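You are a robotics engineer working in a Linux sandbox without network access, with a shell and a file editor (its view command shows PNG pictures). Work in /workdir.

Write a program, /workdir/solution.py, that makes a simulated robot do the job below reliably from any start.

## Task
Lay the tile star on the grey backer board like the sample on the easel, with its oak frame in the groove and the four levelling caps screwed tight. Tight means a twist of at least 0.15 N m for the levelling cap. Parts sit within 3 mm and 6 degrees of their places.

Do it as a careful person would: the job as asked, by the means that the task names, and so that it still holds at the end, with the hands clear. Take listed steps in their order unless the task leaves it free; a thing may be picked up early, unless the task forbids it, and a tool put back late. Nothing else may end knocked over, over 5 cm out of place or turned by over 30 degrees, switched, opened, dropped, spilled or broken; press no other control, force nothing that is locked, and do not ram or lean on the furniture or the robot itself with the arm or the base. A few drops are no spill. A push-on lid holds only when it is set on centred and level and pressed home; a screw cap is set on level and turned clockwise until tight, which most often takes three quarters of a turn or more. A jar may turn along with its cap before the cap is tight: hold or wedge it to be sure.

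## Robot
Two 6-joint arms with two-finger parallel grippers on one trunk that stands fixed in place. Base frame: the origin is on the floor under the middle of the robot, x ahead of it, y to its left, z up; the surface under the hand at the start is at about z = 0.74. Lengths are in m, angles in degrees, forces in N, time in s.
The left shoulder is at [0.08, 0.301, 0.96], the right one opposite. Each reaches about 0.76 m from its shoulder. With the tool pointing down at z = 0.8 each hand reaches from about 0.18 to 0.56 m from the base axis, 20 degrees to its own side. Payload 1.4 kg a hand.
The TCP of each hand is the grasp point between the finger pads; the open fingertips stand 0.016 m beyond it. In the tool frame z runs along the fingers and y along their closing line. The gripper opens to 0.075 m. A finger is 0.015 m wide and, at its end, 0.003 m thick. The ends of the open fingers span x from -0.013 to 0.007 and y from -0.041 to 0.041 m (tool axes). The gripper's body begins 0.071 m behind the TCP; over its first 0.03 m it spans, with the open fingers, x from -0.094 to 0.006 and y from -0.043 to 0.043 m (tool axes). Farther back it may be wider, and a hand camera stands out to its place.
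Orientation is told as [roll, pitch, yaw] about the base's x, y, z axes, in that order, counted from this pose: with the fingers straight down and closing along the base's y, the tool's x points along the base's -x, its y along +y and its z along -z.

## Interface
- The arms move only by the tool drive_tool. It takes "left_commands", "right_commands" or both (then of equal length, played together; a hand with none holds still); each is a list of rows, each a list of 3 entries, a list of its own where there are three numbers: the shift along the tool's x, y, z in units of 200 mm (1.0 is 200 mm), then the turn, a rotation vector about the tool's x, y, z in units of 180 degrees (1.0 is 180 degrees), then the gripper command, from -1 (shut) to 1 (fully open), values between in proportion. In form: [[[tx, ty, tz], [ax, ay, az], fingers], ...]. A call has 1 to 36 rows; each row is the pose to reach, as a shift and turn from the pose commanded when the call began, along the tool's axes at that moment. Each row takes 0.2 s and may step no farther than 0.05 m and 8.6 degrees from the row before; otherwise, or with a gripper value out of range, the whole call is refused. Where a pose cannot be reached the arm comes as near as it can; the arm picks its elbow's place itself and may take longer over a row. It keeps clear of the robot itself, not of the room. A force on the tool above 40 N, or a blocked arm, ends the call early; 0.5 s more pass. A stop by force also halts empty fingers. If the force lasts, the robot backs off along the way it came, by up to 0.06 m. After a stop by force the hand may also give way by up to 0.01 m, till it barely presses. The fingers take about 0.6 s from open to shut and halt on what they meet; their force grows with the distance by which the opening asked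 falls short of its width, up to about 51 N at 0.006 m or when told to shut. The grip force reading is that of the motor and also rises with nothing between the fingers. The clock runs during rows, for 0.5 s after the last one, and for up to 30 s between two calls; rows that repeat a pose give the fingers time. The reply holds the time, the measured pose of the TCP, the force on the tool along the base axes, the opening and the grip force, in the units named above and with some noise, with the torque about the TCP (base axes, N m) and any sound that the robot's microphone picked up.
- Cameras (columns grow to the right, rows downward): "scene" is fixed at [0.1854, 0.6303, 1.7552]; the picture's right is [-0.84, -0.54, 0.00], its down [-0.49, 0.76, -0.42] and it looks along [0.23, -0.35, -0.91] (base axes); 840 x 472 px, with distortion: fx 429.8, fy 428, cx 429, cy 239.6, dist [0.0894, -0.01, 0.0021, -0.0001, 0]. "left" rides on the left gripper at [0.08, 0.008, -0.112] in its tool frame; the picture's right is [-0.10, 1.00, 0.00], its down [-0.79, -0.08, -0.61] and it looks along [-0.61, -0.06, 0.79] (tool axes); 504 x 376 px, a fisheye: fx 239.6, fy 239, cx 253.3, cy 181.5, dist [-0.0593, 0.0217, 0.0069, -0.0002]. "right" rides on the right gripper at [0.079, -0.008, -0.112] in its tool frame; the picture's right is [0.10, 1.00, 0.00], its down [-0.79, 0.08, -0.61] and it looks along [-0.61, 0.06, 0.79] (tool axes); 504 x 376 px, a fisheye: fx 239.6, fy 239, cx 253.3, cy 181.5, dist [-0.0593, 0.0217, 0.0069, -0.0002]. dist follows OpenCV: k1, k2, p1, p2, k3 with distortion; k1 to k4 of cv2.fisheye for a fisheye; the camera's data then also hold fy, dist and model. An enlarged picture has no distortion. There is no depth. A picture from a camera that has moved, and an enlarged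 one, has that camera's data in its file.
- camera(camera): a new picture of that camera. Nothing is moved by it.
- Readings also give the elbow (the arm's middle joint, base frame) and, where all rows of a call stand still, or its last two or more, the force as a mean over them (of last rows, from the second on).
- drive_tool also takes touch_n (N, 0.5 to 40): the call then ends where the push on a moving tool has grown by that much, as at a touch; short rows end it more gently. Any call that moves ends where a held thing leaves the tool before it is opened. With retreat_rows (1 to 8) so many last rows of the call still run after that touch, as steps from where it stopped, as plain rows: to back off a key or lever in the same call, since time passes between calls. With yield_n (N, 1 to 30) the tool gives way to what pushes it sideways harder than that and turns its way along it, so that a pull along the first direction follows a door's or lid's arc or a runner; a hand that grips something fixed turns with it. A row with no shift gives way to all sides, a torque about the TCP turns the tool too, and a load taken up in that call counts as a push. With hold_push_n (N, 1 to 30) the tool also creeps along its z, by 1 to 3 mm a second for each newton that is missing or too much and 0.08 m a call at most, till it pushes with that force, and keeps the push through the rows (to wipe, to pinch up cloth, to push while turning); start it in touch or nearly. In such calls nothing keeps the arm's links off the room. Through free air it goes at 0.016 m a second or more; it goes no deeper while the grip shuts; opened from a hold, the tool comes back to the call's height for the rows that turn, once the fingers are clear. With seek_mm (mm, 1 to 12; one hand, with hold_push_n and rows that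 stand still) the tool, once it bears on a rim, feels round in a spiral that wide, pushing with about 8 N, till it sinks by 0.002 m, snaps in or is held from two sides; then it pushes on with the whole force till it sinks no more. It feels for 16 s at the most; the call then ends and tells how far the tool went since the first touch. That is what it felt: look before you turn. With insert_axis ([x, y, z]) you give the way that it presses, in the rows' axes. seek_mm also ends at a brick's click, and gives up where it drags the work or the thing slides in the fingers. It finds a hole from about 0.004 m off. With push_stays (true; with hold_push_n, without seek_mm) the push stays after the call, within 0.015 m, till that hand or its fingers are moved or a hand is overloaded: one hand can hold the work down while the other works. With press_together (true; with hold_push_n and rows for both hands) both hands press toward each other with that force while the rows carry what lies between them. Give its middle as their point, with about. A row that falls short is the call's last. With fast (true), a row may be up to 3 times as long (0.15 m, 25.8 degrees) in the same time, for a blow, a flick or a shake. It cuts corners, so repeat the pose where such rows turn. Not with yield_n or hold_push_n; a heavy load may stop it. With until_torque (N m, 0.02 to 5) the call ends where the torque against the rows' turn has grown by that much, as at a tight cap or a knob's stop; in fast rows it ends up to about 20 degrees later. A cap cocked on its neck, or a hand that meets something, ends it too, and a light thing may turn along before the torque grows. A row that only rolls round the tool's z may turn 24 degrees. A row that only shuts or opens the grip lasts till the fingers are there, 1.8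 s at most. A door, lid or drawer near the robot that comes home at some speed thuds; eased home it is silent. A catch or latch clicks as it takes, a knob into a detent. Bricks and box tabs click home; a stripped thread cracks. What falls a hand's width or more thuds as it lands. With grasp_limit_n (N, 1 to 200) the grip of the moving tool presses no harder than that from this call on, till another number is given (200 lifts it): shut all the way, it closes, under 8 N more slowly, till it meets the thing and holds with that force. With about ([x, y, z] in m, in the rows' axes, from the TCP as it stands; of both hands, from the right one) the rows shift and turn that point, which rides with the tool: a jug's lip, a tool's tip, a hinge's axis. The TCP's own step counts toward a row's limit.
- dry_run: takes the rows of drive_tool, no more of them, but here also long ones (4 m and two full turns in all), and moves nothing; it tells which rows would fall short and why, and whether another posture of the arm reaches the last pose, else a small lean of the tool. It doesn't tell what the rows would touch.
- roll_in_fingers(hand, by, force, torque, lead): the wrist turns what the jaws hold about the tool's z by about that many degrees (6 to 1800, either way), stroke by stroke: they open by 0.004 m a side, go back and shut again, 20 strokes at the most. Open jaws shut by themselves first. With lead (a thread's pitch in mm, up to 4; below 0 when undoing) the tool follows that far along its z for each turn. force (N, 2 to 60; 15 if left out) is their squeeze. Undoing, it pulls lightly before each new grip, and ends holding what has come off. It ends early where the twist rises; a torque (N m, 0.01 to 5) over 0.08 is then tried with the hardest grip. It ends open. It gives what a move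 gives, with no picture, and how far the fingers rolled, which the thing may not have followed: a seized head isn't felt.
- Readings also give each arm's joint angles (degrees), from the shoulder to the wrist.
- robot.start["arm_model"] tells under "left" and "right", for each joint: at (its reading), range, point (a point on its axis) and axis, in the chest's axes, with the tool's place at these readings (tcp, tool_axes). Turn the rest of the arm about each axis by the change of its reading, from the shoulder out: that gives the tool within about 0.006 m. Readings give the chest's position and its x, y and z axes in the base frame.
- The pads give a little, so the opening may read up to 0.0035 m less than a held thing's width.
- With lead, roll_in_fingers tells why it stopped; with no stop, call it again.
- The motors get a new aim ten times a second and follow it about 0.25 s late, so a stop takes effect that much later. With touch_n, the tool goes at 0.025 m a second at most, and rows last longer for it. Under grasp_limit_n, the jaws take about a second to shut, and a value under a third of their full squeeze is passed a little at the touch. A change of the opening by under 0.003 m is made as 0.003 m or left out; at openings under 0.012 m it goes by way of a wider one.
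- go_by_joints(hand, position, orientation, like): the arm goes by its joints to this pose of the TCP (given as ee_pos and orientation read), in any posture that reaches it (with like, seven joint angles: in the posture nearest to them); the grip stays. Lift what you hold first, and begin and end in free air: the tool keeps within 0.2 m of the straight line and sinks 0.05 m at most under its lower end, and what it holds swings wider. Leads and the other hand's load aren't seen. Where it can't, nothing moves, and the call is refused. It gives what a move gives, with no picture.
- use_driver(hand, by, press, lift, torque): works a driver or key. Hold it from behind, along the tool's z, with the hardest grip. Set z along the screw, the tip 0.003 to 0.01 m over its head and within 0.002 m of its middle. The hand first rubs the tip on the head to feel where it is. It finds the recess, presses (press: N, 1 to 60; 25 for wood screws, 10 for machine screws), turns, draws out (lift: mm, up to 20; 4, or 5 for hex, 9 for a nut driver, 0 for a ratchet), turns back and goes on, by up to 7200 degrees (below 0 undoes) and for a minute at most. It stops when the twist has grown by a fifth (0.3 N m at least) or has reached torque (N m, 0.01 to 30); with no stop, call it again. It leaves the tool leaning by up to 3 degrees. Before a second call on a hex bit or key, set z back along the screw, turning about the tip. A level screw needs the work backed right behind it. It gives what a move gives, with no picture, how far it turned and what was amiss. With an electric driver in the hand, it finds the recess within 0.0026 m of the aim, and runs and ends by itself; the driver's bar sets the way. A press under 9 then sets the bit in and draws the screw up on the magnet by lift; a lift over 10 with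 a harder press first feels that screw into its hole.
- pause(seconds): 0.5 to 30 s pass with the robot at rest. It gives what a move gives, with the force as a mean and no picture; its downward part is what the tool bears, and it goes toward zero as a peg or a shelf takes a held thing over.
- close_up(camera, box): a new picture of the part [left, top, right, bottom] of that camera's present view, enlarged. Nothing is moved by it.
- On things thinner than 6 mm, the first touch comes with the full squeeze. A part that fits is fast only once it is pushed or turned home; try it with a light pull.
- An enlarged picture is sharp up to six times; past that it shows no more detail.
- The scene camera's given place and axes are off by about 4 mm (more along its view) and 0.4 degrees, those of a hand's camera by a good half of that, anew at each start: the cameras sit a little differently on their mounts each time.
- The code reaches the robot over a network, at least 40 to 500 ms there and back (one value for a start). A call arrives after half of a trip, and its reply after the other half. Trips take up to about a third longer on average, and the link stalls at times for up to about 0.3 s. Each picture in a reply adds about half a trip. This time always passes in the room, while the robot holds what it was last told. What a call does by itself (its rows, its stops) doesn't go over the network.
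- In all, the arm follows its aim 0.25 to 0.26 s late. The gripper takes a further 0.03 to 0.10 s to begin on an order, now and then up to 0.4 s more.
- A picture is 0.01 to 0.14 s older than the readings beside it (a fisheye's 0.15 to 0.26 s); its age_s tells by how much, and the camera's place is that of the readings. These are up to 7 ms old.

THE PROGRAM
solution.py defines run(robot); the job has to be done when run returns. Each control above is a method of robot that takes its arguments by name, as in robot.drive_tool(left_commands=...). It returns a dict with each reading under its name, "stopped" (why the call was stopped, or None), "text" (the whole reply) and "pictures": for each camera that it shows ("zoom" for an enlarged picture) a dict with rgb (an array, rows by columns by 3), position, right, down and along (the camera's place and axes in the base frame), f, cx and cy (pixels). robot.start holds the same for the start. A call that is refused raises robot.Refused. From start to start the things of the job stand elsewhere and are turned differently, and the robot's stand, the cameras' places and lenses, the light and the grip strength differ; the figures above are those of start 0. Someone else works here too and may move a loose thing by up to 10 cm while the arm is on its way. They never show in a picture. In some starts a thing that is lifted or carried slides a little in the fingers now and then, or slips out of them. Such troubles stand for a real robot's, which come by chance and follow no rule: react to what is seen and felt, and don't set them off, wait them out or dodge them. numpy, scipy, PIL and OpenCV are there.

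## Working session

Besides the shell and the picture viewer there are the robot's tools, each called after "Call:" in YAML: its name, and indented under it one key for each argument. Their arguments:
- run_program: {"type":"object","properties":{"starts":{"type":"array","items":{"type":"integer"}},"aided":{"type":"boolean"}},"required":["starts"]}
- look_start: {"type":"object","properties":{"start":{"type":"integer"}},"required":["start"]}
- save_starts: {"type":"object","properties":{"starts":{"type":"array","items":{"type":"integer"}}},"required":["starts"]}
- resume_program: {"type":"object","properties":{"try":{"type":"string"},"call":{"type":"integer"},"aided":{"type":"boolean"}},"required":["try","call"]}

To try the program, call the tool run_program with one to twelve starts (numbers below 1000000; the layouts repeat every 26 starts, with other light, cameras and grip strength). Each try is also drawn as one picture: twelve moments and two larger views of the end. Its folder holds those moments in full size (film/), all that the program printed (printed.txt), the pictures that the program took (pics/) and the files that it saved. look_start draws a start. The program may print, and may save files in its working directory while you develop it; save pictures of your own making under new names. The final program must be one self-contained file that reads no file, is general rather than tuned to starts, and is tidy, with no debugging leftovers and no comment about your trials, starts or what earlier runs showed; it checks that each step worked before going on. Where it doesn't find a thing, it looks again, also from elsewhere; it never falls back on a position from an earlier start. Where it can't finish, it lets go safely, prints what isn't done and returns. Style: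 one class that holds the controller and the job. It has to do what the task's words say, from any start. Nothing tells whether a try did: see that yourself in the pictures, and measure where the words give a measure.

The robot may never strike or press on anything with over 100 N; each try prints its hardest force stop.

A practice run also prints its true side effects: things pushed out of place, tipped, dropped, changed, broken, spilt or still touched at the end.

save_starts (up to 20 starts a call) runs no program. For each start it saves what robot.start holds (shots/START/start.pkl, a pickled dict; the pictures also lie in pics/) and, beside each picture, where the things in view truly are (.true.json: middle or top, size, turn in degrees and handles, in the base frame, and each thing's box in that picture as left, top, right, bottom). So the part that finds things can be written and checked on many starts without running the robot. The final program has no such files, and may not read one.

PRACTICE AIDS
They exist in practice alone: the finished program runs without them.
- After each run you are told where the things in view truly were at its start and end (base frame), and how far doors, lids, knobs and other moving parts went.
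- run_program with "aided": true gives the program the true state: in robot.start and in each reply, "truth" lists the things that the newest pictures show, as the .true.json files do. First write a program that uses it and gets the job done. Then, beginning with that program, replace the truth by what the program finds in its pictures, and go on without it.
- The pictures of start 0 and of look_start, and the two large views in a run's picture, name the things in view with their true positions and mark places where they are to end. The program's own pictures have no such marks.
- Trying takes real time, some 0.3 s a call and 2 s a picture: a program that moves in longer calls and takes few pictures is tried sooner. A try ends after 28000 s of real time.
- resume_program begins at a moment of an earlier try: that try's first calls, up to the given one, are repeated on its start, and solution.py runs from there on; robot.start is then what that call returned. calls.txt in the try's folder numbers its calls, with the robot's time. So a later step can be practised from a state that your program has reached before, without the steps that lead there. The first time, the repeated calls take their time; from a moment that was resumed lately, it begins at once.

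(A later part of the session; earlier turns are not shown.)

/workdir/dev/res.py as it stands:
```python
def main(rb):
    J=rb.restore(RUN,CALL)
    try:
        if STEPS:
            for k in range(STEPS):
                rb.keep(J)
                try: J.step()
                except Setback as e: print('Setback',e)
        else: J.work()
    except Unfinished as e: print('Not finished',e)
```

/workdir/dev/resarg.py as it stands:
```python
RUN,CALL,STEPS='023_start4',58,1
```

```bash
cd /workdir && wc -l src/*.py dev/*.py && cat build.sh rb.sh rs.sh
```

```text
   211 src/a_head.py
   133 src/b_shapes.py
   490 src/c_see.py
   151 src/d_move.py
   339 src/e_plan.py
    78 src/f_start.py
   202 src/g_hold.py
   128 src/h_job.py
     4 src/z_run.py
     2 dev/all.py
  1730 dev/built.py
    42 dev/e1.py
    39 dev/e10.py
    23 dev/e11.py
    18 dev/e12.py
    11 dev/e13.py
    15 dev/e14.py
    31 dev/e2.py
    17 dev/e3.py
    28 dev/e4.py
    13 dev/e5.py
    24 dev/e6.py
     4 dev/e7.py
    26 dev/e8.py
    11 dev/e9.py
    26 dev/ecommon.py
    53 dev/kin.py
    91 dev/off.py
    16 dev/plot.py
    10 dev/res.py
     1 dev/resarg.py
    15 dev/tools.py
    41 dev/wrap.py
  4023 total
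#!/bin/bash
# build.sh [experiment]: final program, or program + dev wrapper + experiment
cd /workdir
if [ -z "$1" ]; then cat src/[a-z]_*.py > solution.py; else cat src/[a-y]_*.py dev/wrap.py "$@" > solution.py; fi
python3 -m py_compile solution.py
#!/bin/bash
# rb.sh run call [steps]: build a resume program
cd /workdir; echo "RUN,CALL,STEPS='$1',$2,${3:-0}" > dev/resarg.py; ./build.sh dev/resarg.py dev/res.py; python3 -c "
import pickle;print(sorted(pickle.load(open('runs/$1/keep.pkl','rb'))))"
#!/bin/bash
# rs.sh run [from]: short digest of say.txt
grep -v -E "^[0-9]+ (seen|down|held|board) " /workdir/runs/$1/say.txt | awk -v f=${2:-0} '$1>=f' | sed -E 's/ [bgsc][0-3]:[0-9.]+\/[0-9.]+\/[0-9.]+( |$)/ /g; s/ [bgsc][0-3]:[0-9.]+\/[0-9.]+\/[0-9.]+( |$)/ /g' | cut -c1-330 | awk '/SEAT|CLEAR|STAGE|DRAG|INSPECT|!!|STOP|SOUND/{printf "\n%s",$0;next}{$1="";printf " |%s",$0}'; echo
```

```bash
cd /workdir && cat src/a_head.py src/b_shapes.py
```

```text
"""Lay the tile star on the backer board, frame it and screw on the levelling caps.

Lengths are in metres and angles in radians. Poses are 4 x 4 matrices in the base frame.
A part's own frame has its origin under its middle; the board's lies on top of its bed.
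"""
from itertools import product
from types import SimpleNamespace

import cv2
import numpy as np
from scipy.spatial.transform import Rotation

MM = 0.001
DEG = np.pi / 180
UP = np.array([0.0, 0.0, 1.0])

# The arms and their cameras.
SIDE = {"left": 1, "right": -1}
DOWN = np.diag([-1.0, 1.0, -1.0])
UPPER_ARM = 0.264
FOREARM = np.array([0.245, 0.0, 0.06])
WRIST = 0.074
HAND = np.array([-0.044, 0.0, -0.1663])
JOINT_LOW = np.array([-148, -88, 2, -88, -88, -118]) * DEG
JOINT_HIGH = np.array([148, 118, 175, 88, 88, 118]) * DEG
OPEN = 75 * MM
TIP = 15.5 * MM
WIDE_VIEW = [100, 0, 405, 250]
FINGER_VIEW = [170, 100, 336, 266]
NEAR_VIEW = [130, 20, 375, 265]

# The board and the parts.
TABLE = 0.74
BED_HEIGHT = 16.5 * MM
PITCH = 61 * MM
THREAD = 4 * MM
THREAD_TURN = 4 * 2 * np.pi
TIGHT = 0.45
SAMPLE_HEIGHT = 0.157
SAMPLE_TILT = 60 * DEG
TILES = ("blue", "green")
NAME = {"blue": "blue tile", "green": "green tile", "strip": "frame strip", "cap": "levelling cap"}
SIZE = {
    "blue": np.array([56, 56, 10]) * MM,
    "green": np.array([56, 56, 10]) * MM,
    "strip": np.array([191, 12, 24]) * MM,
    "cap": np.array([33, 33, 22]) * MM,
}
SYMMETRY = {"blue": 1, "green": 1, "strip": 2, "cap": 16}
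WEIGHT = {"blue": 0.75, "green": 0.75, "strip": 0.35, "cap": 0.1}
GRIP_HEIGHT = {"blue": 3 * MM, "green": 3 * MM, "strip": 17 * MM, "cap": 10.5 * MM}
OPENING = {"blue": OPEN, "green": OPEN, "strip": 34 * MM, "cap": 50 * MM}
HELD_OPENING = {"blue": 55 * MM, "green": 55 * MM, "strip": 11 * MM, "cap": 24 * MM}
RELEASE = {"blue": 59.5 * MM, "green": 59.5 * MM, "strip": 22 * MM, "cap": 36 * MM}
STRIP_TILTS = np.array([5, 8, 11, 14, 17, 20]) * DEG
HOVER = 35 * MM
GOOD_FIT = {"blue": 0.75, "green": 0.75, "strip": 0.6, "cap": 0.55}


def rx(angle):
    c, s = np.cos(angle), np.sin(angle)
    return np.array([[1, 0, 0], [0, c, -s], [0, s, c]])


def ry(angle):
    c, s = np.cos(angle), np.sin(angle)
    return np.array([[c, 0, s], [0, 1, 0], [-s, 0, c]])


def rz(angle):
    c, s = np.cos(angle), np.sin(angle)
    return np.array([[c, -s, 0], [s, c, 0], [0, 0, 1]])


def pose(turn=np.eye(3), place=(0, 0, 0)):
    result = np.eye(4)
    result[:3, :3], result[:3, 3] = turn, place
    return result


def shift(x=0.0, y=0.0, z=0.0):
    return pose(place=(x, y, z))


def turned(turn, pivot):
    """A turn about a point."""
    return pose(turn, pivot - turn @ pivot)


def flat(place, z, yaw):
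    """A level pose."""
    return pose(rz(yaw), (place[0], place[1], z))


def inverse(frame):
    return pose(frame[:3, :3].T, -frame[:3, :3].T @ frame[:3, 3])


def apply(frame, points):
    return np.asarray(points) @ frame[:3, :3].T + frame[:3, 3]


def yaw_of(frame):
    return np.arctan2(frame[1, 0], frame[0, 0])


def from_twist(twist):
    """The pose of a rotation vector and a shift."""
    return pose(cv2.Rodrigues(np.asarray(twist[:3], float))[0], twist[3:])


def to_twist(frame):
    return np.r_[Rotation.from_matrix(frame[:3, :3]).as_rotvec(), frame[:3, 3]]


def unit(vectors):
    return vectors / (np.linalg.norm(vectors, axis=-1, keepdims=True) + 1e-12)


def arm_chain(hand, q):
    """The joints' points and axes, and the tool's pose, at the joint angles q."""
    base = np.array([0.06, 0.3 * SIDE[hand], 0.96])
    swing = rz(q[0])
    shoulder = base + swing[:, 0] * 0.02
    elbow = shoulder + swing @ ry(q[1])[:, 2] * UPPER_ARM
    wrist = elbow + swing @ ry(q[1] + q[2] - np.pi / 2) @ FOREARM
    pitched = swing @ ry(q[1] + q[2] + q[3] - np.pi)
    centre = wrist - pitched[:, 2] * WRIST
    spun = pitched @ rx(q[4]) @ rz(q[5])
    points = np.array([base, shoulder, elbow, wrist, centre, centre])
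    axes = np.array([UP, swing[:, 1], swing[:, 1], swing[:, 1], pitched[:, 0], spun[:, 2]])
    return points, axes, pose(spun @ DOWN, centre + spun @ HAND)


def arm_joints(hand, tool):
    """The joint angles for a tool pose; beyond reach, those of the stretched arm. Also the reach to spare."""
    spun = tool[:3, :3] @ DOWN
    centre = tool[:3, 3] - spun @ HAND - [0.06, 0.3 * SIDE[hand], 0.96]
    swing = np.arctan2(centre[1], centre[0])
    spun = rz(-swing) @ spun
    roll, pitch = -np.arcsin(np.clip(spun[1, 2], -1, 1)), np.arctan2(spun[0, 2], spun[2, 2])
    rest = rx(-roll) @ ry(-pitch) @ spun
    out = np.hypot(centre[0], centre[1]) - 0.02 + WRIST * np.sin(pitch)
    up = centre[2] + WRIST * np.cos(pitch)
    fore, span = np.hypot(FOREARM[0], FOREARM[2]), np.hypot(out, up)
    bend = np.arccos(np.clip((span**2 - UPPER_ARM**2 - fore**2) / (2 * UPPER_ARM * fore), -1, 1))
    lift = np.arctan2(out, up) - np.arctan2(fore * np.sin(bend), UPPER_ARM + fore * np.cos(bend))
    elbow = bend + np.arctan2(FOREARM[2], FOREARM[0])
    q = [swing, lift, elbow, pitch + np.pi - lift - elbow, roll, np.arctan2(rest[1, 0], rest[0, 0])]
    return np.array(q), UPPER_ARM + fore - span


def outline(lines, spacing, fewest=1):
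    """Points along edges. A line is (start, end, normal, normal), with the normals of its two faces."""
    rows = []
    for start, end, first, second in lines:
        start, end = np.array(start) * MM, np.array(end) * MM
        count = max(fewest, round(np.linalg.norm(end - start) / spacing))
        for part in (np.arange(count) + 0.5) / count:
            rows.append([start + (end - start) * part, unit(end - start), first, second])
    return np.array(rows, float)


def rectangle(x, y, z, foot=False):
    """The edges of a level rectangle with the half sides x and y (mm): a box's top, or its foot."""
    corners = [(x, -y, z), (x, y, z), (-x, y, z), (-x, -y, z)]
    normals = [rz(k * np.pi / 2)[:, 0] for k in range(4)]
    return [(corners[k], corners[(k + 1) % 4], normals[k], normals[k] if foot else UP) for k in range(4)]


def circle(radius, z, count, foot=False):
    lines = []
    for angle in np.arange(count) * 2 * np.pi / count:
        out, along = rz(angle)[:, 0], rz(angle)[:, 1]
        point = out * radius + UP * z
        lines.append((point - along, point + along, out, out if foot else UP))
    return lines


def fingertip_lines():
    """The outlines of the open fingertips as the hand's camera sees them."""
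    corners = np.array([(6.1, 47.3, -20), (6.1, 43.4, -2), (6.1, 40.4, 15.5), (6.1, 37.5, 15.5), (-5, 37.5, 15.5),
                        (-18.5, 37.5, 0), (-28.4, 37.5, -16)])
    return [(start * [1, side, 1], end * [1, side, 1], -UP, -UP)
            for side in (1, -1) for start, end in zip(corners, corners[1:])]


def strip_lines(x=95.4, y=5.9, z=24):
    uprights = [((a * x, b * y, 0), (a * x, b * y, z), (a, 0, 0), (0, b, 0)) for a, b in product((1, -1), repeat=2)]
    return rectangle(x, y, z) + rectangle(x, y, 0, foot=True) + uprights


def sample_lines():
    """The edges of the finished star."""
    lines = rectangle(125, 125, 0) + rectangle(102, 102, 19) + rectangle(90, 90, 19)
    pattern = [((38, 25.5, 10), (89, 0, 10)), ((38, -25.5, 10), (89, 0, 10)), ((33, 89, 10), (89, 33, 10))]
    return lines + [(rz(k * np.pi / 2) @ start, rz(k * np.pi / 2) @ end, UP, UP)
                    for k in range(4) for start, end in pattern] * 2


EDGES = {
    "fingers": outline(fingertip_lines(), 2 * MM),
    "sample": outline(sample_lines(), 12 * MM),
    "board": outline(
        rectangle(28, 28, 10) * 2 + rectangle(89.5, 89.5, 0) + rectangle(102.5, 102.5, 0) + rectangle(125, 125, 0),
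        10 * MM),
    "blue": outline(rectangle(28, 28, 10) + [((-28, s, 10), (28, 0, 10), UP, UP) for s in (-28, 28)], 5 * MM),
    "green": outline(rectangle(28, 28, 10) + [((-28, 28, 10), (28, -28, 10), UP, UP)], 5 * MM),
    "strip": outline(strip_lines(), 6 * MM, 6),
    "cap": outline(circle(12.5, 22, 28) + circle(3.25, 22, 10) + circle(16.3, 0.5, 28, foot=True), 4 * MM),
}


def block(frame, low, high):
    """A solid box between two corners given in a frame, as (pose of its middle, half sides)."""
    low, high = np.array(low, float), np.array(high, float)
    return frame @ shift(*(low + high) / 2), (high - low) / 2


def part_block(kind, frame):
    size = SIZE[kind]
    return block(frame, size * [-0.5, -0.5, 0], size * [0.5, 0.5, 1])


def hidden(points, eye, blocks):
    """Which points lie behind one of the blocks, seen from the eye."""
    result = np.zeros(len(points), bool)
    for frame, half in blocks:
        into = inverse(frame)
        start = apply(into, points)
        ray = apply(into, eye) - start + 1e-9
        first, second = (-half - start) / ray, (half - start) / ray
        enter, leave = np.minimum(first, second).max(1), np.maximum(first, second).min(1)
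        result |= (leave > np.maximum(enter, 0.02)) & (enter < 1)
    return result


def gaps(points, blocks):
    """How far each point lies outside the nearest of the blocks."""
    if not len(blocks) or not len(points):
        return np.ones(len(points))
    frames, halves = np.array([frame for frame, _ in blocks]), np.array([half for _, half in blocks])
    out = np.abs((points - frames[:, None, :3, 3]) @ frames[:, :3, :3]) - halves[:, None]
    return (np.linalg.norm(np.maximum(out, 0), axis=2) + np.minimum(out.max(2), 0)).min(0)


def shell(low, high, spacing):
    """Points on the faces of a box."""
    axes = [np.linspace(a, b, int((b - a) / spacing) + 2) for a, b in zip(low, high)]
    points = np.array(list(product(*axes)))
    return points[np.any((points == low) | (points == high), axis=1)]


# Sections of a finger: the tool's z, the x of its sloping back, and its thickness.
FINGER = np.array([(-75, -94, 28), (-62, -94, 28), (-40, -58, 18), (-20, -33, 10), (0, -19, 5.7), (TIP / MM, -5, 3)]) * MM


def finger_hulls(opening):
    """The corners of the convex pieces that make up the fingers, in the tool's frame."""
    return np.array([[(x, side * (opening / 2 + y), z) for z, back, thick in FINGER[k:k + 2]
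                      for x in (6.5 * MM, back) for y in (0, thick)]
                     for side, k in product((1, -1), range(len(FINGER) - 1))])


def finger_points():
    """Points on both shut fingers, and the side to which each opens."""
    rows = []
    for z in TIP - np.r_[0:24:4, 24:80:9] * MM:
        back, thick = (np.interp(z, FINGER[:, 0], FINGER[:, k]) for k in (1, 2))
        rows += [(x, side * y, z, side) for x in np.linspace(back, 6.2 * MM, 4 + int(-back / 0.012))
                 for y in (0, thick) for side in (1, -1)]
    return np.array(rows)


FINGER_POINTS = finger_points()
PALM_POINTS = shell((-0.094, -0.046, -0.13), (0.008, 0.046, -0.064), 0.018)
CAMERA_POINTS = shell((-0.021, -0.021, -0.04), (0.021, 0.021, 0.002), 0.012)
PART_POINTS = {kind: shell(size * [-0.5, -0.5, 0], size * [0.5, 0.5, 1], 0.011) for kind, size in SIZE.items()}
PART_POINTS["cap"] = np.array([point for point, *_ in circle(16.5, 0, 12) + circle(12.5, 22, 12)]) * MM
FOOTPRINT = {kind: points[points[:, 2] == 0] for kind, points in PART_POINTS.items()}
SLOT = {
    "blue": shift(PITCH),
    "green": shift(PITCH, PITCH),
    "strip": shift(96 * MM, 6.25 * MM, -5 * MM) @ pose(rz(np.pi / 2)),
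    "cap": shift(PITCH / 2, PITCH / 2, 10 * MM),
}


def gravity_torques(points, axes, tool):
    """A rough measure of the load on each joint, in N m."""
    centres = np.array([(points[1] + points[2]) / 2, (points[2] + points[3]) / 2, (points[3] + points[4]) / 2,
                        points[4], apply(tool, [-0.04, 0, -0.09])])
    weights = -9.81 * np.array([1.5, 1.0, 0.45, 0.4, 0.6])
    arms = centres[None] - points[:, None]
    moments = (arms[..., 1] * axes[:, :1] - arms[..., 0] * axes[:, 1:2]) * weights
    return (moments * (np.arange(1, 6) >= np.arange(6)[:, None])).sum(1)


# What calibration finds for each arm: joint offsets, the camera mount's twist, sag under load,
# play in the base joint and the shift of the arm's base.
OFFSET, MOUNT, SAG, PLAY, BASE = slice(0, 6), slice(6, 12), slice(12, 18), 18, slice(19, 22)
ERROR_USUAL = np.r_[np.array([0, -1.8, 1.7, 1, 0, 0]) * DEG, np.zeros(6),
                    np.array([0, 0.11, -0.18, 0.89, 1.8, 0]) * DEG, 0.14 * DEG, np.array([8, 0, 0]) * MM]
ERROR_SPREAD = np.r_[np.array([0.5, 0.8, 0.8, 3, 2, 3]) * DEG, [0.3 * DEG] * 3, [3 * MM] * 3,
                     np.array([0.01, 0.04, 0.08, 0.15, 0.3, 0.1]) * DEG, 0.03 * DEG, np.array([12, 4, 8]) * MM]
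STIFFNESS = np.array([80, 80, 80, 20, 10, 10])
FRICTION = np.array([0.16, 0.34, 0.17, 0.2, 0.23, 0.22]) * DEG

# Views of the table: bearing (degrees, outward), radius, height and lean (degrees) of the tool.
SURVEY = [(-25, 0.31, 0.97, -2), (-18, 0.48, 0.93, 22), (10, 0.48, 0.93, 22), (38, 0.48, 0.93, 22), (25, 0.31, 0.97, -2)]


class Setback(Exception):
    """A step did not work and has to be planned anew."""


class Unfinished(Exception):
    """The job cannot go on."""


class TileStar:
    """Sees, plans and moves, and with that lays the tile star."""

    def __init__(self, robot):
        self.robot = robot
        self.arms = {}
        for hand in SIDE:
            tool = self.tool_reading(robot.start, hand)
            self.arms[hand] = SimpleNamespace(
                mount=inverse(tool) @ self.camera_reading(robot.start["pictures"][hand]),
                error=ERROR_USUAL.copy(), usual=ERROR_USUAL.copy(), spread=ERROR_SPREAD.copy(),
                q=arm_joints(hand, tool)[0], aim=tool, in_sync=False, play=0.0,
                opening=OPEN, grip=1.0, held=None, parked=False)
        self.sightings = []
        self.board = None
        self.easel = None
        self.parts = []
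        self.extent = None
        self.doubts = []
        self.inspected = False
        self.suspect = False
        self.slots = [SimpleNamespace(kind=kind, quarter=quarter, frame=pose(rz(quarter * np.pi / 2)) @ frame,
                                      part=None, early=False, turned=0.0, tight=False)
                      for kind, frame in SLOT.items() for quarter in range(4)]
```

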